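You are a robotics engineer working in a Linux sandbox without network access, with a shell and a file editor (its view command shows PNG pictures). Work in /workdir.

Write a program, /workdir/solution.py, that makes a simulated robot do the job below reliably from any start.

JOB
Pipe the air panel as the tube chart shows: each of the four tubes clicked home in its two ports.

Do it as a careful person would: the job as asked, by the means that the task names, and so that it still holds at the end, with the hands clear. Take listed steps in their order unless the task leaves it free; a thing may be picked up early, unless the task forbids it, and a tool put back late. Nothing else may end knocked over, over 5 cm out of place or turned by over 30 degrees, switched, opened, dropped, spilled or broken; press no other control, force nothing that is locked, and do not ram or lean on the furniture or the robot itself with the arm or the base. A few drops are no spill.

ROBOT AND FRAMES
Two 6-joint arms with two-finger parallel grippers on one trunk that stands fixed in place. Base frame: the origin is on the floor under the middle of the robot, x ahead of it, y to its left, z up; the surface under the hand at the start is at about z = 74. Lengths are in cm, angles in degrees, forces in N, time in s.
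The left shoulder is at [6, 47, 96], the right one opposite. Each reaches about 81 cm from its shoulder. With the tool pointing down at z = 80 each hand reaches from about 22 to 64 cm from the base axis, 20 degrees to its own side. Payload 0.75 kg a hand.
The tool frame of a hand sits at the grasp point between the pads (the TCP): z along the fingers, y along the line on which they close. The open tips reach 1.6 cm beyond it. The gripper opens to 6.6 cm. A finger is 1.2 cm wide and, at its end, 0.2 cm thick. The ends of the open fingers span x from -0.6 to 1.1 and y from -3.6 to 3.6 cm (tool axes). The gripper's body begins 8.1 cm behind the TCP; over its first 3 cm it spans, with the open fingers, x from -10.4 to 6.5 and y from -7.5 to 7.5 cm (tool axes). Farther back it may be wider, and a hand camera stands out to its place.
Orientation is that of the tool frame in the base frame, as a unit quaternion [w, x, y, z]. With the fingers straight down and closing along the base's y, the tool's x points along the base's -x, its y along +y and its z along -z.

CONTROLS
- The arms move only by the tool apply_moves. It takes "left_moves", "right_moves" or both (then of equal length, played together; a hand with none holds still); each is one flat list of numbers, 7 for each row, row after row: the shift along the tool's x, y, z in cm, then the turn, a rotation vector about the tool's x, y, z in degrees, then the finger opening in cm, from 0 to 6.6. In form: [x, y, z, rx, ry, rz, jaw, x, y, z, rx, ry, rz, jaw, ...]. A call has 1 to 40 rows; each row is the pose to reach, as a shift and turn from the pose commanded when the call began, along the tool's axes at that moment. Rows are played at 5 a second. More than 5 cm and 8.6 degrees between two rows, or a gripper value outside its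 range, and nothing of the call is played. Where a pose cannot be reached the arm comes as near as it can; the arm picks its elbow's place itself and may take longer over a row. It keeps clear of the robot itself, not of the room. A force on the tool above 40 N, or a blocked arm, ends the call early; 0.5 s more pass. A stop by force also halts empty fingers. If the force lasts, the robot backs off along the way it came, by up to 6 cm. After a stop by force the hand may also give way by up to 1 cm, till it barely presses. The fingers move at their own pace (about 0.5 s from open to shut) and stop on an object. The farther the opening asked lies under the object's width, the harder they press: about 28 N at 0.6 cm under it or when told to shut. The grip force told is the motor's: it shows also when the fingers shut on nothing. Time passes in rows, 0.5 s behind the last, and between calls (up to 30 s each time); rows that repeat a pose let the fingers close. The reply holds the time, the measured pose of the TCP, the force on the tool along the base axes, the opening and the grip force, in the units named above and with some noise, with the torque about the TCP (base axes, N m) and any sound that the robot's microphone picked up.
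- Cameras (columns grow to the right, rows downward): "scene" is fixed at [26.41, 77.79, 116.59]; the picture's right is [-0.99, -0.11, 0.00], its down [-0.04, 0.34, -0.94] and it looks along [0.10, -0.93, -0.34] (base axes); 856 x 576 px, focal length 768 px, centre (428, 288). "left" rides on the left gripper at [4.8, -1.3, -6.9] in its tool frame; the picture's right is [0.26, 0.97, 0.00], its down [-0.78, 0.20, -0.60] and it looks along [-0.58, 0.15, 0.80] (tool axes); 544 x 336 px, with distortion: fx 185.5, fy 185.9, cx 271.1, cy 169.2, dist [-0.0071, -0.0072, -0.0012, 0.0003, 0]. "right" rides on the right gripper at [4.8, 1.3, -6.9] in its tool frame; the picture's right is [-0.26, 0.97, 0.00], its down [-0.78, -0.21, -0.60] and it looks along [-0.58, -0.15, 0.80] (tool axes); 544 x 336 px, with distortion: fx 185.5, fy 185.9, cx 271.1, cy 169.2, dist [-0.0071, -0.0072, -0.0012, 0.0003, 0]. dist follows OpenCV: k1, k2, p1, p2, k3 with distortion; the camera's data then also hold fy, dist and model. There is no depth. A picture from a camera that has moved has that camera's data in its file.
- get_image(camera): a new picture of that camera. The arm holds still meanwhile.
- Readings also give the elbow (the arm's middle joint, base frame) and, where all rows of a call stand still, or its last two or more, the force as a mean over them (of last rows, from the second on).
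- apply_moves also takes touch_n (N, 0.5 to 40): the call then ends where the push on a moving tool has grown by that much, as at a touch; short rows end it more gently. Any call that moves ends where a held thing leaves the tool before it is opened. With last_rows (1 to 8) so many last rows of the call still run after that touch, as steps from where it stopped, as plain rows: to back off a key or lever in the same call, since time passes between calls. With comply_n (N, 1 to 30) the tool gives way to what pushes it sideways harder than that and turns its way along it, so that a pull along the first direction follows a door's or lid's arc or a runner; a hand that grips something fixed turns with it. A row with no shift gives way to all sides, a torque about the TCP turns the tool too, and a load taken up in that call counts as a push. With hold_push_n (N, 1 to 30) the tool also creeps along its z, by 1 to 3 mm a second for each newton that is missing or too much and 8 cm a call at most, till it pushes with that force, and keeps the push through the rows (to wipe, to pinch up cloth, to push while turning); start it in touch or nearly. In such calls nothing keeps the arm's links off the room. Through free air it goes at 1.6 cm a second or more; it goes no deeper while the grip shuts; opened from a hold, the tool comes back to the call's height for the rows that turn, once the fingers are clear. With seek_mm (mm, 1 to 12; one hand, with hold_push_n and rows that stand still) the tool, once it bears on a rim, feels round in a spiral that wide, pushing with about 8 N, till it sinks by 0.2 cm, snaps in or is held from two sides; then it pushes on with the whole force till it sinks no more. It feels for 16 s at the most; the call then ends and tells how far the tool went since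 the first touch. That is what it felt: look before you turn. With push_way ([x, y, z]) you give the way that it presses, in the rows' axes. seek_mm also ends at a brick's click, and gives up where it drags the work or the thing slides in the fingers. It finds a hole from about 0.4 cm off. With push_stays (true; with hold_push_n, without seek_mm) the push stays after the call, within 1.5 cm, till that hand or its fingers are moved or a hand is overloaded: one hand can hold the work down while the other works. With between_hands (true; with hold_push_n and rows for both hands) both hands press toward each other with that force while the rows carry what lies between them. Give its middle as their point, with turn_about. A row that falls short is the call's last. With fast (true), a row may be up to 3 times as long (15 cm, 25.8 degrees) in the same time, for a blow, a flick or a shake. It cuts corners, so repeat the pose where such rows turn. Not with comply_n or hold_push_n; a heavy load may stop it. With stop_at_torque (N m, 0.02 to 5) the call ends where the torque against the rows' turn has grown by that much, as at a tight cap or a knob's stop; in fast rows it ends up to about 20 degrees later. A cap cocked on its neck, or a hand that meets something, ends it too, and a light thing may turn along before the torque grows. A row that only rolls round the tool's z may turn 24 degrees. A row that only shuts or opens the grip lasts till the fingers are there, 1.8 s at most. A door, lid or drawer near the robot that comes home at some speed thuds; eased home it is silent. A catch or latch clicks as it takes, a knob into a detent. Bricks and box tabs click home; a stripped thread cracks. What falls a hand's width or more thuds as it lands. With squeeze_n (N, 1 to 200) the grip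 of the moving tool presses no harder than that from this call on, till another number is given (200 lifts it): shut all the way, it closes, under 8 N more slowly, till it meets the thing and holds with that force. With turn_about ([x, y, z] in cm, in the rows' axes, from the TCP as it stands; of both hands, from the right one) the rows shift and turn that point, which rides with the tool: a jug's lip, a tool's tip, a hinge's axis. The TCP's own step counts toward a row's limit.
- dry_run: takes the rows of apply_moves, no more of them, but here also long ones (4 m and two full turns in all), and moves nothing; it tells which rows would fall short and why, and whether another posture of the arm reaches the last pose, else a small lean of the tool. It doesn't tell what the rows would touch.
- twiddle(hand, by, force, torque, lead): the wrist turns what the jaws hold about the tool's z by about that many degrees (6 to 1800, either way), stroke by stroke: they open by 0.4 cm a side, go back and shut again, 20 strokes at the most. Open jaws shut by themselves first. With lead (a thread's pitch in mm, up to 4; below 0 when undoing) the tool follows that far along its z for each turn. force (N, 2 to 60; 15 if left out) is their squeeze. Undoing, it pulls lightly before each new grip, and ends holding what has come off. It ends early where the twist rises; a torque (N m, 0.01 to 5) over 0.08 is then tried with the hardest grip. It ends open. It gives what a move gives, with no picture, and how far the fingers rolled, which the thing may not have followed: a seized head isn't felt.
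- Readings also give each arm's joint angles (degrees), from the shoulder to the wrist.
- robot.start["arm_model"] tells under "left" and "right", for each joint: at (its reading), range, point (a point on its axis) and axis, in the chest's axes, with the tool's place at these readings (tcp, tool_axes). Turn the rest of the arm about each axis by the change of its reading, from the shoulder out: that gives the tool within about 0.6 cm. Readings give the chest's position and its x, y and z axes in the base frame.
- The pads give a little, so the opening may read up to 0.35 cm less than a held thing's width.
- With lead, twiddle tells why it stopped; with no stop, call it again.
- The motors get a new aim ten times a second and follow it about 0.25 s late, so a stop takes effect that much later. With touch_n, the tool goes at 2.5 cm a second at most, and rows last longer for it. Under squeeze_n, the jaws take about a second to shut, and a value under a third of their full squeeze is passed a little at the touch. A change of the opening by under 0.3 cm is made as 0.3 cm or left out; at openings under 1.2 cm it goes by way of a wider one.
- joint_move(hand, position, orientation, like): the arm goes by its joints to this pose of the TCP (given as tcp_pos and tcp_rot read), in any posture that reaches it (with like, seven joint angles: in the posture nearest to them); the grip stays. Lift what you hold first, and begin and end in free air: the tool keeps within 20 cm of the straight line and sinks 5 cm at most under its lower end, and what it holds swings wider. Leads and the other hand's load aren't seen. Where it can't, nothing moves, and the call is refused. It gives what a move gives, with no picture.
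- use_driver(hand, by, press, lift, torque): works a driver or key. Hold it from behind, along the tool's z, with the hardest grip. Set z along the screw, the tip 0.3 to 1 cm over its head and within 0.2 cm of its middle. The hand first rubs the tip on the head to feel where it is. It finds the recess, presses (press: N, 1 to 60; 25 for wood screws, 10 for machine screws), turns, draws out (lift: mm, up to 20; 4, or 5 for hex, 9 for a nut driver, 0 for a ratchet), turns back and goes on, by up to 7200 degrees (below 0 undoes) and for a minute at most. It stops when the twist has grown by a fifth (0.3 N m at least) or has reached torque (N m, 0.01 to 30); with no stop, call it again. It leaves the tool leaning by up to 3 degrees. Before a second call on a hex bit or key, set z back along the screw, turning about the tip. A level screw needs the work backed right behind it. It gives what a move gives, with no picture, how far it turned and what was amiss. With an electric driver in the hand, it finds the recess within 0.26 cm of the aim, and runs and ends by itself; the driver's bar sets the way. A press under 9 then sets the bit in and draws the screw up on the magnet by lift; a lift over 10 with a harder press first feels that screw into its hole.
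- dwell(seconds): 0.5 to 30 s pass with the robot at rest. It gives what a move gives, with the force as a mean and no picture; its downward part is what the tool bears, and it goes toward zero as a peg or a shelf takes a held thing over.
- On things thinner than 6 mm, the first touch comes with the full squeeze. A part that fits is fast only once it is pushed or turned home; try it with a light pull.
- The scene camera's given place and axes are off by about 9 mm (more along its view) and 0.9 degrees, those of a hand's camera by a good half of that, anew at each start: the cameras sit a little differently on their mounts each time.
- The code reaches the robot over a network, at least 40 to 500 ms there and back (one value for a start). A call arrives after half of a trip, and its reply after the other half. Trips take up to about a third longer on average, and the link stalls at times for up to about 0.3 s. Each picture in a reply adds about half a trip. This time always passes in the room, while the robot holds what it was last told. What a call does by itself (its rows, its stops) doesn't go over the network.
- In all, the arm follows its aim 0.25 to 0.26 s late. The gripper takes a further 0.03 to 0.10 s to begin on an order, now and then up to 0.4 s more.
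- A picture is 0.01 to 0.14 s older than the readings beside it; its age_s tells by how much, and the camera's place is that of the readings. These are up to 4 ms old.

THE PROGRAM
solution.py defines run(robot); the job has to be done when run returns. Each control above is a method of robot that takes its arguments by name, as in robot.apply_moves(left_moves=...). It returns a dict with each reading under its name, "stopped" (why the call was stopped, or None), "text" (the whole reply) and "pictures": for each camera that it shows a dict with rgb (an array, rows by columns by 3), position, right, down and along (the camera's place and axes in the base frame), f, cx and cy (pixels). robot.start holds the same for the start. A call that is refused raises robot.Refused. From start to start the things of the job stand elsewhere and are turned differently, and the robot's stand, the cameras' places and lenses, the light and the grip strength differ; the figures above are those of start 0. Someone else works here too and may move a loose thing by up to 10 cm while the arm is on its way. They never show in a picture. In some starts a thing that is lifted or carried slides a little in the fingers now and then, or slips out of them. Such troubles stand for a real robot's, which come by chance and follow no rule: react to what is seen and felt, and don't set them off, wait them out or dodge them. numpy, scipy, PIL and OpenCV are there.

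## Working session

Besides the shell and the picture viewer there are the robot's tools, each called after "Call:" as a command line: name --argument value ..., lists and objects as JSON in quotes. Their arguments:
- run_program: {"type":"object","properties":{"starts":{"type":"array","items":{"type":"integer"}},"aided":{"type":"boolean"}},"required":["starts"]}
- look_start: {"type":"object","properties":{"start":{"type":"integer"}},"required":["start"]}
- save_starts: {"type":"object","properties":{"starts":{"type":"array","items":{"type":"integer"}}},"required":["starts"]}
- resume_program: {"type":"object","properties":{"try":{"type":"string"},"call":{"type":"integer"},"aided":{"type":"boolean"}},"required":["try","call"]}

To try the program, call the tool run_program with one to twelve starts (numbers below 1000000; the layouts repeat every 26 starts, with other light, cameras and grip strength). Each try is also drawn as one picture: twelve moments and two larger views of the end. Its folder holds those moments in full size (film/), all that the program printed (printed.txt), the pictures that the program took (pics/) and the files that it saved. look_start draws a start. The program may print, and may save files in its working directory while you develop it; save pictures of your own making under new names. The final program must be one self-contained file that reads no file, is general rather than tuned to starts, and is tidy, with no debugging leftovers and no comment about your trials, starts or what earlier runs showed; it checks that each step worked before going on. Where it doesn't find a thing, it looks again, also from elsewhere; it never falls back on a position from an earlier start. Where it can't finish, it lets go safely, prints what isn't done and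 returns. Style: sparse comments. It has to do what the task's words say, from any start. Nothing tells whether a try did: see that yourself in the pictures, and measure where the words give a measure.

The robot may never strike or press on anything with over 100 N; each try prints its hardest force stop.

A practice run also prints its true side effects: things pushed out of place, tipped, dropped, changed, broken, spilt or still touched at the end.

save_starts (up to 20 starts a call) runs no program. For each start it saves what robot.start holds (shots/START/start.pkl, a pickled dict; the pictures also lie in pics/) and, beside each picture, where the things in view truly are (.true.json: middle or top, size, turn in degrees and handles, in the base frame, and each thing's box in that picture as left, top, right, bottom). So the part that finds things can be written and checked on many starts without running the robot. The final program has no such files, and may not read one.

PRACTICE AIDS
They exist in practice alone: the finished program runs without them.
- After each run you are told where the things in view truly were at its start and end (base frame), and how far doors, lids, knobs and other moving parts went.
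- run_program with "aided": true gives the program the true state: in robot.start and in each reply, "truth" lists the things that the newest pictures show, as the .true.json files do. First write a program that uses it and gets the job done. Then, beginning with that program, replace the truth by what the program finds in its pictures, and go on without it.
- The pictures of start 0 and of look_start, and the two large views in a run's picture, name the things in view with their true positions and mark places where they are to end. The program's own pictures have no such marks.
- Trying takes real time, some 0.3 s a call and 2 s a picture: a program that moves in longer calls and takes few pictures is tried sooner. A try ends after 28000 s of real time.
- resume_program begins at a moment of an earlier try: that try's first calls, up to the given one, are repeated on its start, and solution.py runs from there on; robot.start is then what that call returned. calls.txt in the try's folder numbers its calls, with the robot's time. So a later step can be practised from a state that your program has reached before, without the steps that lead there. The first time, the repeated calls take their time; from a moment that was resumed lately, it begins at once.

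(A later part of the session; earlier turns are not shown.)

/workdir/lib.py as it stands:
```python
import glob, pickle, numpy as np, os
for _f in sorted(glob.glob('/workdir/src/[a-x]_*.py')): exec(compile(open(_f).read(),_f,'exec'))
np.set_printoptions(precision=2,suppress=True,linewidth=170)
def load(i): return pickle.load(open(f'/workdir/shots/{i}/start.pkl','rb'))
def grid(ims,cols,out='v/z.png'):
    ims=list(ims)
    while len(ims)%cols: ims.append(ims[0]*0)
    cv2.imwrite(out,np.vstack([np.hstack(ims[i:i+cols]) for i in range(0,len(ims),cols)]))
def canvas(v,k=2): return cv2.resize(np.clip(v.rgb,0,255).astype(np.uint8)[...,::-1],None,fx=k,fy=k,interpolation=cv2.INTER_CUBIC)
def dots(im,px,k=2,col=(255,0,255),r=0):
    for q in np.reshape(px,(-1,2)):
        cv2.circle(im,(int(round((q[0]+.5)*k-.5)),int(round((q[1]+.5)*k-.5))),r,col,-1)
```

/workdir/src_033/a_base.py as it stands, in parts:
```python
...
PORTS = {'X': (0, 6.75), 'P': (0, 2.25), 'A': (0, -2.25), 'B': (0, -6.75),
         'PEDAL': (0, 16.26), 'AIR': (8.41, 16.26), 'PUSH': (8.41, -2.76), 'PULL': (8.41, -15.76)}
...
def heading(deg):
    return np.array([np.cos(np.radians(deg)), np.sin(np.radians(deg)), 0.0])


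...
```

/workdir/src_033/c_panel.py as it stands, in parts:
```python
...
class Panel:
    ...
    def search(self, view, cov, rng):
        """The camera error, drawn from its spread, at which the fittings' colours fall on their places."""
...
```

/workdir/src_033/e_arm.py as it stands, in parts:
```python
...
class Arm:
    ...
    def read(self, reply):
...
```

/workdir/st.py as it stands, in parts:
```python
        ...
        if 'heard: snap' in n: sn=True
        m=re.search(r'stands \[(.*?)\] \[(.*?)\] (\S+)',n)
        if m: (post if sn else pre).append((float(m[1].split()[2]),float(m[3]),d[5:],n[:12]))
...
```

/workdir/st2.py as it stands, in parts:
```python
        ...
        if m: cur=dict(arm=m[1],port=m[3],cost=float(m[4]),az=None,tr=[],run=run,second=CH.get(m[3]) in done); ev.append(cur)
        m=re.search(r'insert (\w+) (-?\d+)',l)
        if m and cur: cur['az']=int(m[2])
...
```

Call:
run_program --starts '[324,325,326,327,328,329,330,331,332,333,334,335]'

```text
start 324: the program ran to its end; ended at 866 s after 416 calls; force stops 0; side effects: none; picture: runs/033_start324/film.png
truly, at the start (base frame, cm): blue air tube middle [34.9, -12.2, 74.4]; blue tube plug middle [36.5, 4.1, 74.7], turned 2.0 degrees; blue tube plug middle [33.2, -28.5, 74.7], turned 2.0 degrees; yellow air tube middle [27.2, -2.2, 74.4]; yellow tube plug middle [27.0, 14.2, 74.7], turned 7.0 degrees; yellow tube plug middle [26.8, -18.6, 74.7], turned 7.0 degrees; red air tube middle [38.3, 3.7, 74.4]; red tube plug middle [40.0, 20.0, 74.7], turned 0.0 degrees; red tube plug middle [36.5, -12.6, 74.7], turned -2.0 degrees; green air tube middle [34.4, -3.0, 74.4]; green tube plug middle [36.0, 13.3, 74.7], turned 30.0 degrees; green tube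 plug middle [32.3, -19.3, 74.7], turned 4.0 degrees; cylinder barrel middle [50.0, -49.5, 78.8], turned -90.0 degrees; stepped seal middle [38.5, -49.5, 74.5], turned -90.0 degrees; tube chart middle [71.7, -15.5, 87.3], turned -90.0 degrees; magnet ring middle [28.5, -49.5, 74.4], turned -90.0 degrees
truly, at the end (base frame, cm): blue air tube middle [51.9, 4.1, 88.1]; blue tube plug middle [55.7, 11.0, 80.2], turned 145.0 degrees; blue tube plug middle [47.3, -3.0, 80.2], turned 22.0 degrees; yellow air tube middle [47.1, 6.4, 88.7]; yellow tube plug middle [47.3, 1.5, 80.2], turned -103.0 degrees; yellow tube plug middle [47.3, 11.0, 80.2], turned 35.0 degrees; red air tube middle [51.6, -7.7, 88.8]; red tube plug middle [47.3, -7.5, 80.2], turned 157.0 degrees; red tube plug middle [55.7, -8.0, 80.2], turned 91.0 degrees; green air tube middle [51.7, -16.6, 88.6]; green tube plug middle [47.3, -12.0, 80.2], turned -155.0 degrees; green tube plug middle [55.7, -21.0, 80.2], turned -6.0 degrees; magnet ring middle [28.5, -49.5, 74.4], turned -90.0 degrees; stepped seal middle [38.5, -49.5, 74.5], turned -90.0 degrees; service box middle [40.5, 42.5, 75.8], turned -90.0 degrees; cylinder barrel middle [50.0, -49.5, 78.8], turned -90.0 degrees
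All four tubes are clicked home.

start 325: the program ran to its end; ended at 904 s after 474 calls; force stops 0; side effects: none; picture: runs/033_start325/film.png
truly, at the start (base frame, cm): blue air tube middle [39.0, 3.9, 74.4]; blue tube plug middle [40.7, 20.2, 74.7], turned -11.0 degrees; blue tube plug middle [38.6, -12.5, 74.7], turned -7.0 degrees; yellow air tube middle [29.1, 11.2, 74.4]; yellow tube plug middle [28.7, 27.6, 74.7], turned 8.0 degrees; yellow tube plug middle [28.8, -5.2, 74.7], turned 8.0 degrees; red air tube middle [45.7, -0.3, 74.4]; red tube plug middle [44.5, 16.1, 74.7], turned 10.0 degrees; red tube plug middle [46.9, -16.6, 74.7], turned 8.0 degrees; green air tube middle [37.0, 16.3, 74.4]; green tube plug middle [40.8, 32.3, 74.7], turned 49.0 degrees; green tube plug middle [32.8, 0.4, 74.7], turned 42.0 degrees; magnet ring middle [33.5, -34.5, 74.4], turned -90.0 degrees; stepped seal middle [43.5, -34.5, 74.5], turned -90.0 degrees; cylinder barrel middle [55.0, -34.5, 78.8], turned -90.0 degrees
truly, at the end (base frame, cm): blue air tube middle [56.7, 19.1, 88.2]; blue tube plug middle [60.7, 26.0, 80.2], turned 120.0 degrees; blue tube plug middle [52.3, 12.0, 80.2], turned 25.0 degrees; yellow air tube middle [52.9, 21.0, 88.6]; yellow tube plug middle [52.3, 16.5, 80.2], turned 174.0 degrees; yellow tube plug middle [52.3, 26.0, 80.2], turned 43.0 degrees; red air tube middle [56.7, 7.2, 88.8]; red tube plug middle [60.7, 7.0, 80.2], turned 86.0 degrees; red tube plug middle [52.3, 7.5, 80.2], turned 36.0 degrees; green air tube middle [56.7, -1.5, 88.6]; green tube plug middle [52.3, 3.0, 80.2], turned -162.0 degrees; green tube plug middle [60.7, -6.0, 80.2], turned 10.0 degrees; magnet ring middle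 [33.5, -34.5, 74.4], turned -90.0 degrees; stepped seal middle [43.5, -34.5, 74.5], turned -90.0 degrees; cylinder barrel middle [55.0, -34.5, 78.8], turned -90.0 degrees
All four tubes are clicked home.

start 326: the program ran to its end; ended at 950 s after 438 calls; force stops 0; side effects: none; picture: runs/033_start326/film.png
truly, at the start (base frame, cm): blue air tube middle [33.2, -2.2, 74.4]; blue tube plug middle [30.4, 14.0, 74.7], turned 17.0 degrees; blue tube plug middle [35.8, -18.3, 74.7], turned 17.0 degrees; yellow air tube middle [23.3, -20.5, 74.4]; yellow tube plug middle [23.1, -4.1, 74.7], turned -15.0 degrees; yellow tube plug middle [23.2, -37.0, 74.8], turned -179.0 degrees; red air tube middle [37.5, -3.7, 74.4]; red tube plug middle [35.5, 12.6, 74.7], turned 13.0 degrees; red tube plug middle [39.5, -19.9, 74.7], turned 11.0 degrees; green air tube middle [27.6, -15.1, 74.4]; green tube plug middle [27.4, 1.3, 74.8], turned 175.0 degrees; green tube plug middle [30.1, -31.2, 74.8], turned 17.0 degrees; cylinder barrel middle [50.0, -54.5, 78.8], turned -90.0 degrees; stepped seal middle [38.5, -54.5, 74.5], turned -90.0 degrees; magnet ring middle [28.5, -54.5, 74.4], turned -90.0 degrees; tube chart middle [74.3, -20.7, 87.3], turned -91.0 degrees
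truly, at the end (base frame, cm): blue air tube middle [51.9, -0.8, 88.1]; blue tube plug middle [55.7, 6.0, 80.2], turned -157.0 degrees; blue tube plug middle [47.3, -8.0, 80.2], turned 22.0 degrees; yellow air tube middle [47.1, 1.1, 88.7]; yellow tube plug middle [47.3, -3.5, 80.2], turned -36.0 degrees; yellow tube plug middle [47.3, 6.0, 80.2], turned 14.0 degrees; red air tube middle [51.7, -12.5, 88.7]; red tube plug middle [47.3, -12.5, 80.2], turned -158.0 degrees; red tube plug middle [55.7, -13.0, 80.2], turned 42.0 degrees; green air tube middle [51.7, -20.7, 88.6]; green tube plug middle [55.7, -26.0, 80.2], turned -133.0 degrees; green tube plug middle [47.3, -17.0, 80.2], turned 67.0 degrees; service box middle [40.5, 37.5, 75.8], turned -90.0 degrees; magnet ring middle [28.5, -54.5, 74.4], turned -90.0 degrees; stepped seal middle [38.5, -54.5, 74.5], turned -90.0 degrees
red tube: the plug cannot be taken this way
All four tubes are clicked home.

start 327: the program ran to its end; ended at 1209 s after 599 calls; force stops 0; side effects: none; picture: runs/033_start327/film.png
truly, at the start (base frame, cm): blue air tube middle [35.1, 4.3, 74.4]; blue tube plug middle [35.5, 20.7, 74.7], turned 6.0 degrees; blue tube plug middle [34.6, -12.1, 74.7], turned 6.0 degrees; yellow air tube middle [29.4, 19.3, 74.4]; yellow tube plug middle [32.2, 35.4, 74.7], turned -3.0 degrees; yellow tube plug middle [25.9, 3.2, 74.7], turned -4.0 degrees; red air tube middle [38.5, 15.4, 74.4]; red tube plug middle [37.1, 31.7, 74.7], turned 11.0 degrees; red tube plug middle [39.9, -0.9, 74.7], turned 9.0 degrees; green air tube middle [30.6, 7.7, 74.5]; green tube plug middle [29.2, 24.1, 74.8], turned 94.0 degrees; green tube plug middle [31.1, -8.7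, 74.7], turned 10.0 degrees; service box middle [40.5, 57.5, 75.8], turned -90.0 degrees; tube chart middle [72.6, 12.4, 87.3], turned -85.0 degrees; stepped seal middle [38.5, -34.5, 74.5], turned -90.0 degrees; cylinder barrel middle [50.0, -34.5, 78.8], turned -90.0 degrees
truly, at the end (base frame, cm): blue air tube middle [51.9, 19.0, 88.1]; blue tube plug middle [55.7, 26.0, 80.2], turned -170.0 degrees; blue tube plug middle [47.3, 12.0, 80.2], turned -26.0 degrees; yellow air tube middle [47.8, 21.2, 88.8]; yellow tube plug middle [47.3, 26.0, 80.2], turned 125.0 degrees; yellow tube plug middle [47.3, 16.5, 80.2], turned 26.0 degrees; red air tube middle [52.1, 7.0, 88.7]; red tube plug middle [47.3, 7.5, 80.2], turned 106.0 degrees; red tube plug middle [55.7, 7.0, 80.2], turned -21.0 degrees; green air tube middle [51.8, -1.8, 88.6]; green tube plug middle [47.3, 3.0, 80.2], turned 160.0 degrees; green tube plug middle [55.7, -6.0, 80.2], turned -51.0 degrees; magnet ring middle [28.5, -34.5, 74.4], turned -90.0 degrees; stepped seal middle [38.5, -34.5, 74.5], turned -90.0 degrees; cylinder barrel middle [50.0, -34.5, 78.8], turned -90.0 degrees
red tube: stopped in row 5 (right hand): the held thing left the tool; the commanded pose is now the measured one
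red tube: the plug has slid in the fingers
All four tubes are clicked home.

start 328: the program ran to its end; ended at 742 s after 426 calls; force stops 0; side effects: none; picture: runs/033_start328/film.png
truly, at the start (base frame, cm): blue air tube middle [37.0, 15.4, 74.4]; blue tube plug middle [34.7, 31.6, 74.7], turned 16.0 degrees; blue tube plug middle [39.3, -0.9, 74.7], turned 16.0 degrees; yellow air tube middle [28.4, 8.1, 74.4]; yellow tube plug middle [27.5, 24.5, 74.7], turned 9.0 degrees; yellow tube plug middle [28.7, -8.3, 74.7], turned 9.0 degrees; red air tube middle [42.9, 4.3, 74.4]; red tube plug middle [43.3, 20.7, 74.7], turned 5.0 degrees; red tube plug middle [42.5, -12.0, 74.7], turned 2.0 degrees; green air tube middle [33.6, 1.1, 74.4]; green tube plug middle [35.5, 17.4, 74.7], turned 35.0 degrees; green tube plug middle [31.0, -15.1, 74.7], turned 3.0 degrees; magnet ring middle [33.5, -34.5, 74.4], turned -90.0 degrees
truly, at the end (base frame, cm): blue air tube middle [56.8, 19.2, 88.2]; blue tube plug middle [60.7, 26.0, 80.2], turned 134.0 degrees; blue tube plug middle [52.3, 12.0, 80.2], turned 24.0 degrees; yellow air tube middle [52.2, 21.4, 88.7]; yellow tube plug middle [52.3, 16.5, 80.2], turned -55.0 degrees; yellow tube plug middle [52.3, 26.0, 80.2], turned 42.0 degrees; red air tube middle [56.7, 7.0, 88.8]; red tube plug middle [60.7, 7.0, 80.2], turned 84.0 degrees; red tube plug middle [52.3, 7.5, 80.2], turned 27.0 degrees; green air tube middle [56.8, -1.5, 88.6]; green tube plug middle [52.3, 3.0, 80.2], turned -162.0 degrees; green tube plug middle [60.7, -6.0, 80.2], turned -4.0 degrees; magnet ring middle [33.5, -34.5, 74.4], turned -90.0 degrees; stepped seal middle [43.5, -34.5, 74.5], turned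 -90.0 degrees; cylinder barrel middle [55.0, -34.5, 78.8], turned -90.0 degrees
All four tubes are clicked home.

start 329: the program ran to its end; ended at 1065 s after 642 calls; force stops 0; side effects: none; picture: runs/033_start329/film.png
truly, at the start (base frame, cm): blue air tube middle [36.6, 9.5, 74.7]; blue tube plug middle [41.5, 25.1, 74.7], turned 152.0 degrees; blue tube plug middle [32.7, -6.4, 74.7], turned -11.0 degrees; yellow air tube middle [29.3, -4.9, 74.4]; yellow tube plug middle [24.5, 10.8, 74.7], turned 92.0 degrees; yellow tube plug middle [33.7, -20.7, 74.7], turned 26.0 degrees; red air tube middle [37.9, 3.3, 74.4]; red tube plug middle [36.0, 19.6, 74.7], turned 22.0 degrees; red tube plug middle [39.1, -13.0, 74.7], turned 27.0 degrees; green air tube middle [27.4, -5.0, 74.7]; green tube plug middle [28.4, 11.4, 74.8], turned 87.0 degrees; green tube plug middle [26.0, -21.3, 74.7], turned 12.0 degrees; service box middle [40.5, 52.5, 75.8], turned -90.0 degrees; magnet ring middle [28.5, -39.5, 74.4], turned -90.0 degrees; stepped seal middle [38.5, -39.5, 74.5], turned -90.0 degrees
truly, at the end (base frame, cm): blue air tube middle [51.4, 14.6, 88.1]; blue tube plug middle [55.7, 21.0, 80.2], turned -148.0 degrees; blue tube plug middle [47.3, 7.0, 80.2], turned 169.0 degrees; yellow air tube middle [47.5, 16.4, 88.8]; yellow tube plug middle [47.3, 21.0, 80.2], turned 133.0 degrees; yellow tube plug middle [47.3, 11.5, 80.2], turned 167.0 degrees; red air tube middle [51.4, 2.0, 88.6]; red tube plug middle [47.3, 2.5, 80.2], turned -161.0 degrees; red tube plug middle [55.7, 2.0, 80.2], turned 57.0 degrees; green air tube middle [51.7, -6.8, 88.6]; green tube plug middle [47.3, -2.0, 80.2], turned -174.0 degrees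; green tube plug middle [55.7, -11.0, 80.2], turned -17.0 degrees; magnet ring middle [28.5, -39.5, 74.4], turned -90.0 degrees; stepped seal middle [38.5, -39.5, 74.5], turned -90.0 degrees; cylinder barrel middle [50.0, -39.5, 78.8], turned -90.0 degrees
red tube: stopped in row 5 (right hand): the held thing left the tool; the commanded pose is now the measured one
red tube: the plug has slid in the fingers
red tube: the plug has slid in the fingers
All four tubes are clicked home.

start 330: the program ran to its end; ended at 831 s after 443 calls; force stops 0; side effects: none; picture: runs/033_start330/film.png
truly, at the start (base frame, cm): blue air tube middle [34.7, 1.4, 74.4]; blue tube plug middle [34.8, 17.8, 74.7], turned 7.0 degrees; blue tube plug middle [34.6, -15.0, 74.7], turned 8.0 degrees; yellow air tube middle [28.3, 9.5, 74.4]; yellow tube plug middle [27.8, 25.9, 74.7], turned 43.0 degrees; yellow tube plug middle [27.9, -6.9, 74.7], turned 0.0 degrees; red air tube middle [37.8, -9.2, 74.4]; red tube plug middle [38.3, 7.2, 74.7], turned 4.0 degrees; red tube plug middle [37.4, -25.5, 74.7], turned 2.0 degrees; green air tube middle [29.3, -6.6, 74.7]; green tube plug middle [26.5, 9.6, 74.8], turned 99.0 degrees; green tube plug middle [31.7, -22.8, 74.7], turned 4.0 degrees; cylinder barrel middle [50.0, -44.5, 78.8], turned -90.0 degrees; stepped seal middle [38.5, -44.5, 74.5], turned -90.0 degrees; magnet ring middle [28.5, -44.5, 74.4], turned -90.0 degrees; tube chart middle [73.0, 4.7, 87.3], turned -92.0 degrees
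truly, at the end (base frame, cm): blue air tube middle [51.9, 9.0, 88.1]; blue tube plug middle [55.7, 16.0, 80.2], turned 180.0 degrees; blue tube plug middle [47.3, 2.0, 80.2], turned -20.0 degrees; yellow air tube middle [47.7, 11.3, 88.8]; yellow tube plug middle [47.3, 16.0, 80.3], turned 111.0 degrees; yellow tube plug middle [47.3, 6.5, 80.2], turned 55.0 degrees; red air tube middle [51.9, -3.0, 88.8]; red tube plug middle [55.7, -3.0, 80.2], turned 133.0 degrees; red tube plug middle [47.3, -2.5, 80.2], turned -19.0 degrees; green air tube middle [51.9, -11.5, 88.7]; green tube plug middle [47.3, -7.0, 80.2], turned 151.0 degrees; green tube plug middle [55.7, -16.0, 80.2], turned 50.0 degrees; magnet ring middle [28.5, -44.5, 74.4], turned -90.0 degrees; stepped seal middle [38.5, -44.5, 74.5], turned -90.0 degrees; cylinder barrel middle [50.0, -44.5, 78.8], turned -90.0 degrees; service box middle [40.5, 47.5, 75.8], turned -90.0 degrees
All four tubes are clicked home.

start 331: the program ran to its end; ended at 820 s after 481 calls; force stops 0; side effects: none; picture: runs/033_start331/film.png
truly, at the start (base frame, cm): blue air tube middle [35.2, 10.2, 74.7]; blue tube plug middle [31.9, 26.3, 74.8], turned -175.0 degrees; blue tube plug middle [39.5, -5.6, 74.7], turned 18.0 degrees; yellow air tube middle [32.8, 10.3, 74.4]; yellow tube plug middle [37.0, 26.0, 74.7], turned -4.0 degrees; yellow tube plug middle [26.2, -4.6, 74.7], turned -36.0 degrees; red air tube middle [35.8, -0.7, 74.4]; red tube plug middle [37.0, 15.7, 74.7], turned 41.0 degrees; red tube plug middle [34.8, -17.0, 74.7], turned 0.0 degrees; green air tube middle [30.9, -8.7, 74.7]; green tube plug middle [25.5, 6.8, 74.8], turned 110.0 degrees; green tube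 plug middle [34.3, -24.7, 74.7], turned -143.0 degrees; tube chart middle [73.0, 9.7, 87.3], turned -92.0 degrees; stepped seal middle [38.5, -39.5, 74.5], turned -90.0 degrees; cylinder barrel middle [50.0, -39.5, 78.8], turned -90.0 degrees; service box middle [40.5, 52.5, 75.8], turned -90.0 degrees
truly, at the end (base frame, cm): blue air tube middle [52.4, 13.7, 88.0]; blue tube plug middle [55.7, 21.0, 80.2], turned 169.0 degrees; blue tube plug middle [47.3, 7.0, 80.2], turned -23.0 degrees; yellow air tube middle [48.2, 15.9, 88.6]; yellow tube plug middle [47.3, 11.5, 80.2], turned 141.0 degrees; yellow tube plug middle [47.3, 21.0, 80.2], turned 38.0 degrees; red air tube middle [51.6, 2.1, 88.8]; red tube plug middle [47.3, 2.5, 80.2], turned 111.0 degrees; red tube plug middle [55.7, 2.0, 80.2], turned 96.0 degrees; green air tube middle [51.7, -6.7, 88.6]; green tube plug middle [47.3, -2.0, 80.2], turned -151.0 degrees; green tube plug middle [55.7, -11.0, 80.2], turned -18.0 degrees; magnet ring middle [28.5, -39.5, 74.4], turned -90.0 degrees; stepped seal middle [38.5, -39.5, 74.5], turned -90.0 degrees; cylinder barrel middle [50.0, -39.5, 78.8], turned -90.0 degrees
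All four tubes are clicked home.

start 332: the program ran to its end; ended at 755 s after 422 calls; force stops 0; side effects: none; picture: runs/033_start332/film.png
truly, at the start (base frame, cm): blue air tube middle [38.1, 8.1, 74.8]; blue tube plug middle [35.2, 24.2, 74.8], turned 104.0 degrees; blue tube plug middle [39.3, -8.2, 74.7], turned -1.0 degrees; yellow air tube middle [37.4, 20.2, 74.6]; yellow tube plug middle [43.5, 35.4, 74.7], turned 7.0 degrees; yellow tube plug middle [30.2, 5.6, 74.7], turned 146.0 degrees; red air tube middle [43.4, 6.9, 74.4]; red tube plug middle [44.0, 23.3, 74.7], turned 3.0 degrees; red tube plug middle [42.7, -9.5, 74.7], turned 1.0 degrees; green air tube middle [37.4, 17.7, 74.4]; green tube plug middle [37.1, 34.1, 74.7], turned 169.0 degrees; green tube plug middle [36.9, 1.3, 74.7], turned 153.0 degrees; magnet ring middle [33.5, -34.5, 74.4], turned -90.0 degrees; stepped seal middle [43.5, -34.5, 74.5], turned -90.0 degrees; cylinder barrel middle [55.0, -34.5, 78.8], turned -90.0 degrees
truly, at the end (base frame, cm): blue air tube middle [56.7, 19.1, 88.1]; blue tube plug middle [60.7, 26.0, 80.2], turned -145.0 degrees; blue tube plug middle [52.3, 12.0, 80.2], turned -21.0 degrees; yellow air tube middle [52.6, 21.1, 88.8]; yellow tube plug middle [52.3, 26.0, 80.2], turned 122.0 degrees; yellow tube plug middle [52.3, 16.5, 80.2], turned -15.0 degrees; red air tube middle [56.7, 6.7, 88.8]; red tube plug middle [60.7, 7.0, 80.2], turned 112.0 degrees; red tube plug middle [52.3, 7.5, 80.2], turned 22.0 degrees; green air tube middle [57.0, -1.4, 88.6]; green tube plug middle [52.3, 3.0, 80.2], turned 150.0 degrees; green tube plug middle [60.7, -6.0, 80.2], turned 27.0 degrees; magnet ring middle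 [33.5, -34.5, 74.4], turned -90.0 degrees; stepped seal middle [43.5, -34.5, 74.5], turned -90.0 degrees; cylinder barrel middle [55.0, -34.5, 78.8], turned -90.0 degrees
All four tubes are clicked home.

start 333: the program ran to its end; ended at 954 s after 503 calls; force stops 0; side effects: none; picture: runs/033_start333/film.png
truly, at the start (base frame, cm): blue air tube middle [34.3, -4.6, 74.4]; blue tube plug middle [35.3, 11.8, 74.7], turned 40.0 degrees; blue tube plug middle [33.1, -20.9, 74.7], turned 6.0 degrees; yellow air tube middle [27.9, 0.6, 74.4]; yellow tube plug middle [30.3, 16.9, 74.7], turned -2.0 degrees; yellow tube plug middle [24.9, -15.5, 74.7], turned -2.0 degrees; red air tube middle [35.6, -12.6, 74.4]; red tube plug middle [36.6, 3.8, 74.7], turned 4.0 degrees; red tube plug middle [34.4, -28.9, 74.7], turned 3.0 degrees; green air tube middle [37.1, -17.2, 74.8]; green tube plug middle [31.5, -1.8, 74.8], turned -171.0 degrees; green tube plug middle [42.4, -32.8, 74.7], turned 19.0 degrees; cylinder barrel middle [50.0, -49.5, 78.8], turned -90.0 degrees; stepped seal middle [38.5, -49.5, 74.5], turned -90.0 degrees; magnet ring middle [28.5, -49.5, 74.4], turned -90.0 degrees; cylinder base middle [38.7, -63.0, 76.2], turned -90.0 degrees
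truly, at the end (base frame, cm): blue air tube middle [51.8, 4.1, 88.1]; blue tube plug middle [55.7, 11.0, 80.2], turned -129.0 degrees; blue tube plug middle [47.3, -3.0, 80.2], turned 0.0 degrees; yellow air tube middle [47.1, 6.2, 88.7]; yellow tube plug middle [47.3, 11.0, 80.2], turned -175.0 degrees; yellow tube plug middle [47.3, 1.5, 80.2], turned -88.0 degrees; red air tube middle [56.2, -7.9, 84.3]; red tube plug middle [55.7, -8.0, 80.2], turned 157.0 degrees; red tube plug middle [47.3, -7.5, 80.2], turned 75.0 degrees; green air tube middle [52.0, -15.7, 88.6]; green tube plug middle [55.7, -21.0, 80.2], turned -148.0 degrees; green tube plug middle [47.3, -12.0, 80.2], turned 58.0 degrees; magnet ring middle [28.5, -49.5, 74.4], turned -90.0 degrees; stepped seal middle [38.5, -49.5, 74.5], turned -90.0 degrees; service box middle [40.5, 42.5, 75.8], turned -90.0 degrees; cylinder barrel middle [50.0, -49.5, 78.8], turned -90.0 degrees
All four tubes are clicked home.

start 334: the program ran to its end; ended at 1042 s after 550 calls; force stops 0; side effects: none; picture: runs/033_start334/film.png
truly, at the start (base frame, cm): blue air tube middle [33.7, 6.3, 74.4]; blue tube plug middle [35.3, 22.6, 74.7], turned 2.0 degrees; blue tube plug middle [32.1, -10.0, 74.7], turned 3.0 degrees; yellow air tube middle [24.3, 3.9, 74.4]; yellow tube plug middle [22.9, 20.3, 74.7], turned 11.0 degrees; yellow tube plug middle [25.0, -12.4, 74.7], turned 11.0 degrees; red air tube middle [38.9, 5.1, 74.4]; red tube plug middle [39.1, 21.5, 74.7], turned 5.0 degrees; red tube plug middle [38.7, -11.3, 74.7], turned 3.0 degrees; green air tube middle [29.0, -11.1, 74.4]; green tube plug middle [31.5, 5.1, 74.7], turned 44.0 degrees; green tube plug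 middle [26.0, -27.2, 74.7], turned 1.0 degrees; cylinder barrel middle [50.0, -44.5, 78.8], turned -90.0 degrees; stepped seal middle [38.5, -44.5, 74.5], turned -90.0 degrees; magnet ring middle [28.5, -44.5, 74.4], turned -90.0 degrees; tube chart middle [74.3, -7.3, 87.3], turned -92.0 degrees
truly, at the end (base frame, cm): blue air tube middle [51.7, 9.2, 88.1]; blue tube plug middle [55.7, 16.0, 80.2], turned -138.0 degrees; blue tube plug middle [47.3, 2.0, 80.2], turned -27.0 degrees; yellow air tube middle [47.4, 10.9, 88.7]; yellow tube plug middle [47.3, 6.5, 80.2], turned -125.0 degrees; yellow tube plug middle [47.3, 16.0, 80.2], turned -31.0 degrees; red air tube middle [51.5, -3.0, 88.9]; red tube plug middle [47.3, -2.5, 80.2], turned 104.0 degrees; red tube plug middle [55.7, -3.0, 80.2], turned 161.0 degrees; green air tube middle [52.9, -11.1, 88.2]; green tube plug middle [55.7, -16.0, 80.2], turned -99.0 degrees; green tube plug middle [47.3, -7.0, 80.2], turned -22.0 degrees; magnet ring middle [28.5, -44.5, 74.4], turned -90.0 degrees; stepped seal middle [38.5, -44.5, 74.5], turned -90.0 degrees; cylinder barrel middle [50.0, -44.5, 78.8], turned -90.0 degrees; service box middle [40.5, 47.5, 75.8], turned -90.0 degrees
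blue tube: the plug has slid in the fingers
blue tube: the plug has slid in the fingers
All four tubes are clicked home.

start 335: the program ran to its end; ended at 797 s after 468 calls; force stops 0; side effects: none; picture: runs/033_start335/film.png
truly, at the start (base frame, cm): blue air tube middle [33.8, 3.5, 74.4]; blue tube plug middle [34.3, 19.9, 74.7], turned 6.0 degrees; blue tube plug middle [33.2, -12.9, 74.7], turned 6.0 degrees; yellow air tube middle [26.2, 4.4, 74.4]; yellow tube plug middle [28.8, 20.6, 74.7], turned -3.0 degrees; yellow tube plug middle [23.0, -11.7, 74.7], turned -3.0 degrees; red air tube middle [37.7, 8.6, 74.4]; red tube plug middle [37.8, 25.0, 74.7], turned 5.0 degrees; red tube plug middle [37.5, -7.8, 74.7], turned 3.0 degrees; green air tube middle [34.9, -7.3, 74.4]; green tube plug middle [36.4, 9.1, 74.7], turned 30.0 degrees; green tube plug middle [32.9, -23.6, 74.7], turned 5.0 degrees; cylinder barrel middle [50.0, -44.5, 78.8], turned -90.0 degrees; stepped seal middle [38.5, -44.5, 74.5], turned -90.0 degrees; magnet ring middle [28.5, -44.5, 74.4], turned -90.0 degrees; tube chart middle [71.8, -9.5, 87.3], turned -94.0 degrees
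truly, at the end (base frame, cm): blue air tube middle [50.2, 9.8, 87.8]; blue tube plug middle [47.3, 2.0, 80.2], turned 162.0 degrees; blue tube plug middle [55.7, 16.0, 80.2], turned 126.0 degrees; yellow air tube middle [47.2, 11.2, 88.7]; yellow tube plug middle [47.3, 16.0, 80.2], turned -147.0 degrees; yellow tube plug middle [47.3, 6.5, 80.2], turned -80.0 degrees; red air tube middle [51.7, -2.6, 88.8]; red tube plug middle [47.3, -2.5, 80.2], turned -175.0 degrees; red tube plug middle [55.7, -3.0, 80.2], turned 57.0 degrees; green air tube middle [51.8, -11.5, 88.6]; green tube plug middle [47.3, -7.0, 80.2], turned -158.0 degrees; green tube plug middle [55.7, -16.0, 80.2], turned 21.0 degrees; magnet ring middle [28.5, -44.5, 74.4], turned -90.0 degrees; stepped seal middle [38.5, -44.5, 74.5], turned -90.0 degrees; cylinder barrel middle [50.0, -44.5, 78.8], turned -90.0 degrees; service box middle [40.5, 47.5, 75.8], turned -90.0 degrees
blue tube: the plug has slid in the fingers
All four tubes are clicked home.
```

View /workdir/runs/033_start333/film.png

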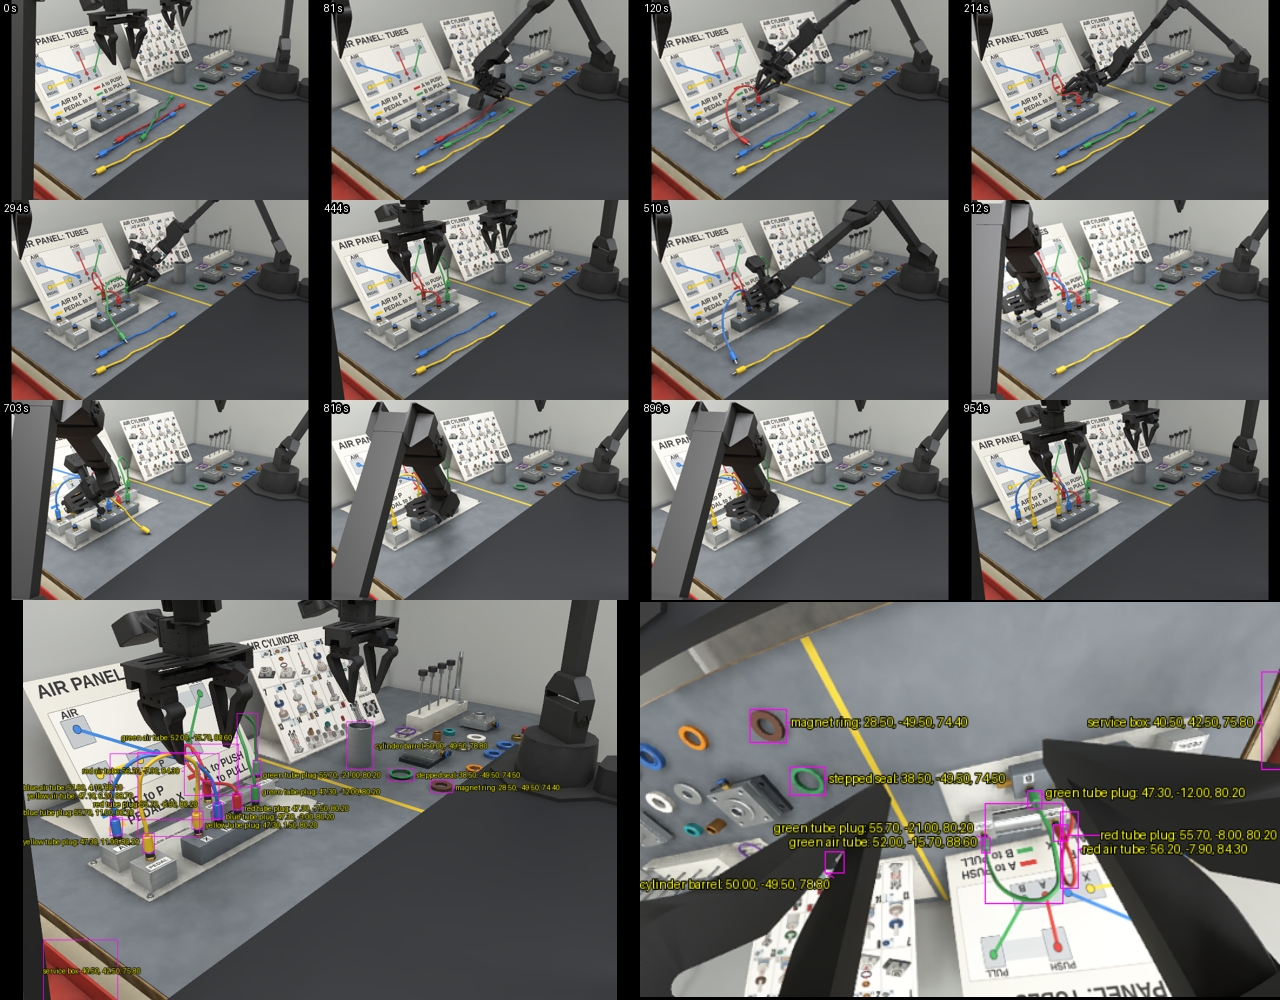

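```bash
cd /workdir; grep -E '====|!!!!|insert|  lay| lay ' runs/033_start333/notes.txt | cut -c1-150; echo; for d in runs/031_* runs/033_*; do echo -n "$(grep -c 'heard: snap' $d/notes.txt) "; done; echo; grep -E '====|snap|stands|press' runs/033_start330/notes.txt | tail -16 | cut -c1-150;  grep -h '!!!!' runs/033_*/notes.txt | sed 's/.*!!!!//' | sort | uniq -c
```

```text
  1 p0   0s ==== pipe right green [31.80 -3.04 74.76] 65 [0.00 0.00 -1.00] None 7.17 0
 16 p4  34s lay [32.32 2.89 76.25] [0.14 0.99 0.00]
 31 p8  55s ==== pipe right red [34.15 -28.51 74.76] 52 [0.00 0.00 -1.00] A 2.66 0
 43 p11  81s insert A 75
 81 p22 150s ==== pipe right red [39.43 6.61 75.25] 76 [0.30 0.32 -0.90] PUSH 4.14 0
 93 p25 171s insert PUSH 65
135 p36 253s ==== pipe right green [29.51 -27.88 74.76] 52 [0.00 0.00 -1.00] B 2.34 0
147 p39 280s insert B 75
186 p50 354s ==== pipe right green [36.22 1.94 75.82] 60 [0.58 0.04 -0.81] PULL 2.41 0
198 p53 374s insert PULL 50
236 p64 444s ==== pipe right blue [33.01 -20.54 74.76] 52 [0.00 0.00 -1.00] P 3.77 0
249 p67 472s insert P 0
292 p78 550s ==== pipe left blue [35.76 13.72 75.56] 52 [0.47 -0.15 -0.87] AIR 3.51 0
304 p81 570s insert AIR -5
356 p92 668s ==== pipe left yellow [30.33 15.65 74.76] 52 [0.00 0.00 -1.00] PEDAL 4.47 0
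368 p95 694s insert PEDAL 5
405 p106 757s ==== pipe left yellow [33.87 -5.72 75.41] 68 [0.47 -0.08 -0.88] X 4.77 0
418 p109 778s insert X -15

8 8 8 8 8 8 8 8 8 8 8 8 8 8 8 8 8 8 8 8 8 8 8 8 
317 p82 599s   press 17 [-0.07 0.10 -0.33] [-1.50 2.40 16.70] 0.56
320 p83 603s   stands [-0.04 0.08 -0.16] [0.00 -0.03 -1.00] 0.72
330 p86 616s ==== pipe left yellow [27.58 24.94 74.76] 52 [0.00 0.00 -1.00] PEDAL 1.43 0
369 p96 696s   stands [-0.02 0.12 0.63] [0.07 -0.12 -0.99] 0.85
372 p96 704s   press 10 [-0.09 0.12 0.25] [1.20 -1.70 5.10] 0.56
373 p96 707s   press 17 [-0.06 -0.18 0.05] [-1.70 0.60 16.10] 0.56
374 p96 710s     ['heard: snap']
374 p96 710s   press 22 [-0.20 0.20 -0.21] [2.60 -1.90 11.30] 0.56
377 p97 715s   stands [-0.07 0.10 0.14] [0.10 -0.13 -0.99] 0.74
387 p100 728s ==== pipe left yellow [40.47 1.91 75.80] 60 [0.58 -0.02 -0.82] X 3.79 0
425 p110 800s   stands [-0.01 -0.05 0.66] [0.04 0.01 -1.00] 0.79
429 p110 810s   press 10 [-0.20 0.12 0.33] [2.50 -2.20 5.80] 0.56
430 p110 812s   press 17 [0.11 -0.08 0.04] [0.20 -0.20 16.00] 0.56
431 p110 816s     ['heard: snap']
431 p110 816s   press 22 [-0.28 0.27 -0.33] [3.90 -2.80 13.30] 0.56
434 p111 819s   stands [0.02 0.02 0.05] [-0.02 -0.01 -1.00] 0.69
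      1  trouble recover lay there is no place to lay the plug
      2  trouble stopped in row 5 (right hand): the held thing left the tool; the commanded pose is now the measured one
      1  trouble the plug cannot be taken this way
      6  trouble the plug has slid in the fingers
```

```bash
cd /workdir && ls runs/033_start333 && cat > u3.py <<'E'
from lib import *
import re
out=[]
def vec(s): return np.array(s.split(),float)
for f in sorted(glob.glob('runs/0[123]*/notes.txt')):
    run=f.split('/')[1]
    if int(run[:3]) not in (24,26,29,30,31,33): continue
    N=open(f).read().split('\n')
    pl=[l for l in N if ' panel ' in l]
    if not pl: continue
    o=vec(re.search(r'\[(.*?)\]',pl[0])[1])
    L=pickle.load(open(f.replace('notes.txt','log.pkl'),'rb'))
    done={}; cur=None
    for l in N:
        m=re.search(r'==== pipe (\w+) (\w+) \[(.*?)\] (\d+) \[(.*?)\] (\w+)',l)
        if m: cur=dict(run=run,side=m[1],col=m[2],slant=int(m[4]),port=m[6],tr=[],call=int(l.split()[0]),first=done.get(m[2]),pecks=0); out.append(cur)
        if not cur: continue
        m=re.search(r'  plug \[(.*?)\] \[(.*?)\]',l)
        if m: cur['c'],cur['a']=vec(m[1]),vec(m[2])
        m=re.search(r'insert (\w+) (-?\d+)',l)
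        if m: cur['az']=int(m[2]); cur['o']=o
        if ' peck ' in l: cur['pecks']+=1
        if 'heard: snap' in l: done[cur['col']]=cur['port']; cur['ok']=1
        if '!!!!' in l: cur['tr'].append(l.split('trouble ')[1][:25])
rows=[]
wrap=lambda a:(a+180)%360-180
for c in out:
    if c['first'] and 'az' in c:
        A=c['o'][:2]+PORTS[c['first']]; B=c['o'][:2]+PORTS[c['port']]
        psi=np.degrees(np.arctan2(c['a'][1],c['a'][0])); a0=wrap(psi+180)
        gate=B-7*heading(c['az'])[:2]
        P=np.vstack([np.linspace(c['c'][:2],gate,50),np.linspace(gate,B,20)])-A
        b=np.degrees(np.unwrap(np.arctan2(P[:,1],P[:,0])))
        T=(c['az']-a0)-2*(b[-1]-b[0])
        rows.append((T,np.linalg.norm(P,axis=1).min(),c,b[0]%360,psi%360))
rows.sort(key=lambda r:-abs(r[0]))
print(len(rows))
for T,d,c,b,psi in rows[:32]+[r for r in rows if r[2]['run'] in('033_start333','029_start125') and r[2]['col']=='red']: print('%4.0f near %.1f'%(T,d),c['run'],c['side'],c['col'],c['first'],c['port'],'b %.0f psi %.0f az'%(b,psi),c['az'],c['slant'],c['pecks'],c['tr'])
for lo in range(0,500,60):
    s=[r for r in rows if lo<=abs(r[0])<lo+60]
    if s: print(lo,len(s),'trouble',sum(bool(r[2]['tr']) for r in s),'pecks %.2f'%np.mean([r[2]['pecks'] for r in s if r[2]['pecks']]))
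E
python3 u3.py
```

```text
calls.txt
film
film.png
log.pkl
notes.txt
pics
printed.txt
solution.py
252
-383 near 2.3 029_start125 right red A PUSH b 151 psi 213 az 60 68 1 []
-378 near 2.1 029_start125 right red A PUSH b 150 psi 209 az 65 76 0 ['the plug has slid in the ']
-376 near 1.8 026_start145 left green B PULL b 131 psi 166 az -25 52 1 ['overlook stopped in row 5', 'withdraw stopped in row 3', 'overlook stopped in row 4', 'withdraw stopped in row 3', 'overlook stopped in row 4', 'withdraw stopped in row 3', 'overlook stopped in row 4', 'withdraw stopped in row 3', 'overlook stopped in row 4', 'gone B', 'overlook out of reach', 'overlook out of reach', 'overlook out of reach']
-359 near 3.4 033_start334 right green B PULL b 128 psi 178 az 10 68 1 []
-345 near 4.2 031_start323 left yellow PEDAL X b 96 psi 196 az 20 76 4 []
-330 near 1.1 031_start322 right green B PULL b 115 psi 174 az 60 52 1 []
-323 near 0.6 030_start129 right green B PULL b 108 psi 138 az 45 52 1 []
-319 near 3.2 033_start333 right green B PULL b 128 psi 179 az 50 60 1 []
-315 near 5.3 030_start128 left yellow PEDAL X b 110 psi 200 az 25 68 1 []
-313 near 6.5 029_start105 left yellow PEDAL X b 118 psi 215 az 25 76 8 ['the stem did not go in']
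-308 near 4.9 033_start331 left yellow PEDAL X b 110 psi 199 az 30 68 1 []
-308 near 7.9 033_start334 left yellow PEDAL X b 138 psi 194 az -30 60 1 []
-304 near 4.0 033_start326 right green B PULL b 134 psi 181 az 55 52 1 []
 302 near 0.9 029_start125 right red A PUSH b 120 psi 189 az 65 76 8 ['the stem did not go in']
-300 near 8.0 026_start160 left yellow PEDAL X b 139 psi 187 az -30 60 1 []
 300 near 1.0 033_start333 right red A PUSH b 119 psi 190 az 65 76 1 []
-298 near 6.5 029_start123 left yellow PEDAL X b 122 psi 207 az 25 60 1 []
 298 near 3.6 030_start138 left blue P AIR b 237 psi 188 az -50 68 1 []
-297 near 8.8 026_start132 left yellow PEDAL X b 137 psi 201 az -10 52 1 []
-291 near 4.2 030_start126 right green B PULL b 136 psi 177 az 60 68 1 []
-289 near 4.2 029_start118 right green B PULL b 132 psi 153 az 45 60 1 []
-284 near 5.1 029_start113 right green B PULL b 142 psi 182 az 60 52 1 []
-284 near 5.2 031_start321 right green B PULL b 143 psi 183 az 60 52 1 []
-279 near 7.8 033_start325 left yellow PEDAL X b 128 psi 200 az 25 76 3 []
-275 near 9.2 029_start113 left yellow PEDAL X b 147 psi 193 az -15 52 1 []
-274 near 9.1 031_start314 left yellow PEDAL X b 137 psi 174 az -15 68 1 []
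 269 near 13.9 033_start329 left blue P AIR b 116 psi 25 az 0 60 1 []
-264 near 7.8 033_start327 right red A PUSH b 251 psi 297 az 65 60 2 []
-263 near 9.2 033_start324 left yellow PEDAL X b 154 psi 195 az -15 52 1 []
-262 near 8.6 029_start109 left yellow PEDAL X b 129 psi 186 az 25 76 2 []
-246 near 8.1 026_start112 right red A PUSH b 229 psi 240 az 70 68 1 []
 243 near 8.6 026_start115 left yellow X PEDAL b 172 psi 126 az 25 60 1 []
-383 near 2.3 029_start125 right red A PUSH b 151 psi 213 az 60 68 1 []
-378 near 2.1 029_start125 right red A PUSH b 150 psi 209 az 65 76 0 ['the plug has slid in the ']
 302 near 0.9 029_start125 right red A PUSH b 120 psi 189 az 65 76 8 ['the stem did not go in']
 300 near 1.0 033_start333 right red A PUSH b 119 psi 190 az 65 76 1 []
0 16 trouble 0 pecks 1.25
60 85 trouble 6 pecks 1.15
120 81 trouble 3 pecks 1.29
180 38 trouble 4 pecks 1.14
240 18 trouble 0 pecks 1.22
300 11 trouble 2 pecks 2.55
360 3 trouble 2 pecks 1.00
```

```bash
cd /workdir && f=$(grep -l 'no place' runs/033_*/notes.txt); echo $f; grep -n -B32 -A14 'no place' $f | grep -vE '  path|prio|found (blue|yellow|green)' | cut -c1-190
```

```text
runs/033_start327/notes.txt
129-123 p31 242s     at [-0.23 0.33 0.65]
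130-124 p31 245s     at [0.09 0.02 0.51]
131-125 p31 247s    peck [-0.02 -0.03 0.39] [-1.70 -2.40 2.20]
132-126 p31 250s     in [-0.07 -0.15 0.19] [-0.80 -0.10 1.20] 0
133-127 p31 253s     in [-0.14 -0.20 -0.05] [-1.30 -1.00 3.30] 0
134-128 p31 256s     in [-0.16 -0.24 -0.04] [1.10 -0.20 2.80] 0
135-129 p31 259s     in [-0.24 -0.48 -0.16] [7.20 5.80 -1.80] 1
136-130 p31 262s     in [-0.20 -0.53 -0.26] [0.20 0.40 2.80] 0
137-131 p31 265s     in [-0.39 -0.79 -0.27] [7.90 8.10 -3.50] 1
138-132 p31 268s     in [-0.47 -0.93 -0.39] [-0.60 -1.30 1.80] 0
139-133 p31 271s     in [-0.48 -0.93 -0.40] [-1.60 -1.00 1.90] 0
140-134 p31 274s     in [-0.53 -1.08 -0.30] [8.80 7.70 -1.80] 1
141-135 p31 277s     in [-0.47 -1.00 -0.42] [-5.60 -7.50 4.30] 2
142-136 p31 280s     in [-0.44 -0.94 -0.42] [0.70 -1.30 5.40] 3
143-137 p31 283s     in [-0.44 -0.94 -0.41] [1.20 1.30 5.30] 4
144-139 p32 285s   look right 173 [-0.01 0.00 0.02]
145-140 p33 285s   held [0.53 -0.00 0.61] 49.59 [22, 10] free [0.49 -0.05 0.68] 33.97 0.46 1.36
146-140 p33 285s   tip [-0.32 -0.78 1.73] tilt 0.88
147-140 p33 285s   spot 0.00 0.00
148-141 p33 289s     at [-0.13 -0.03 0.81]
149-142 p33 292s     at [0.03 0.02 0.57]
150-143 p33 294s     at [0.08 0.01 0.42]
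151-144 p33 297s    peck [-0.15 0.10 -0.37] [-0.40 -0.20 2.50]
152-145 p33 299s     in [-0.67 0.40 -1.15] [-1.60 0.50 3.10] 0
153-146 p34 299s   look right 167 [0.01 -0.04 -0.07]
154-147 p35 299s   held [0.52 -0.02 0.61] 49.55 [16, 9] free [0.46 -0.04 0.72] 32.47 0.41 1.36
155-147 p35 299s   in [-0.65 0.35 -1.22] 1.15
156-149 p36 303s   look right 168 [0.01 0.00 0.08]
157-150 p37 303s   held [0.51 -0.02 0.66] 28.25 [42, 11] free [0.50 -0.04 0.67] 28.81 0.46 1.36
158-150 p37 303s   tip [-0.21 1.38 0.62] tilt 21.76
159-150 p37 303s   along -0.31 bite 1.05
160-150 p37 303s !!!! trouble the plug has slid in the fingers
161:150 p37 303s !!!! trouble recover lay there is no place to lay the plug
164-159 p39 320s   look left 102 [0.03 0.03 -0.02]
165-160 p40 320s   look right 98 [-0.17 0.13 -0.09]
168-166 p42 328s   look left 143 [0.02 -0.04 -0.13]
169-167 p43 328s   look right 66 [-0.00 -0.05 0.10]
170-167 p43 328s found red ([61.30 -7.42 75.54] [0.48 -0.74 -0.47] 0.47)
```

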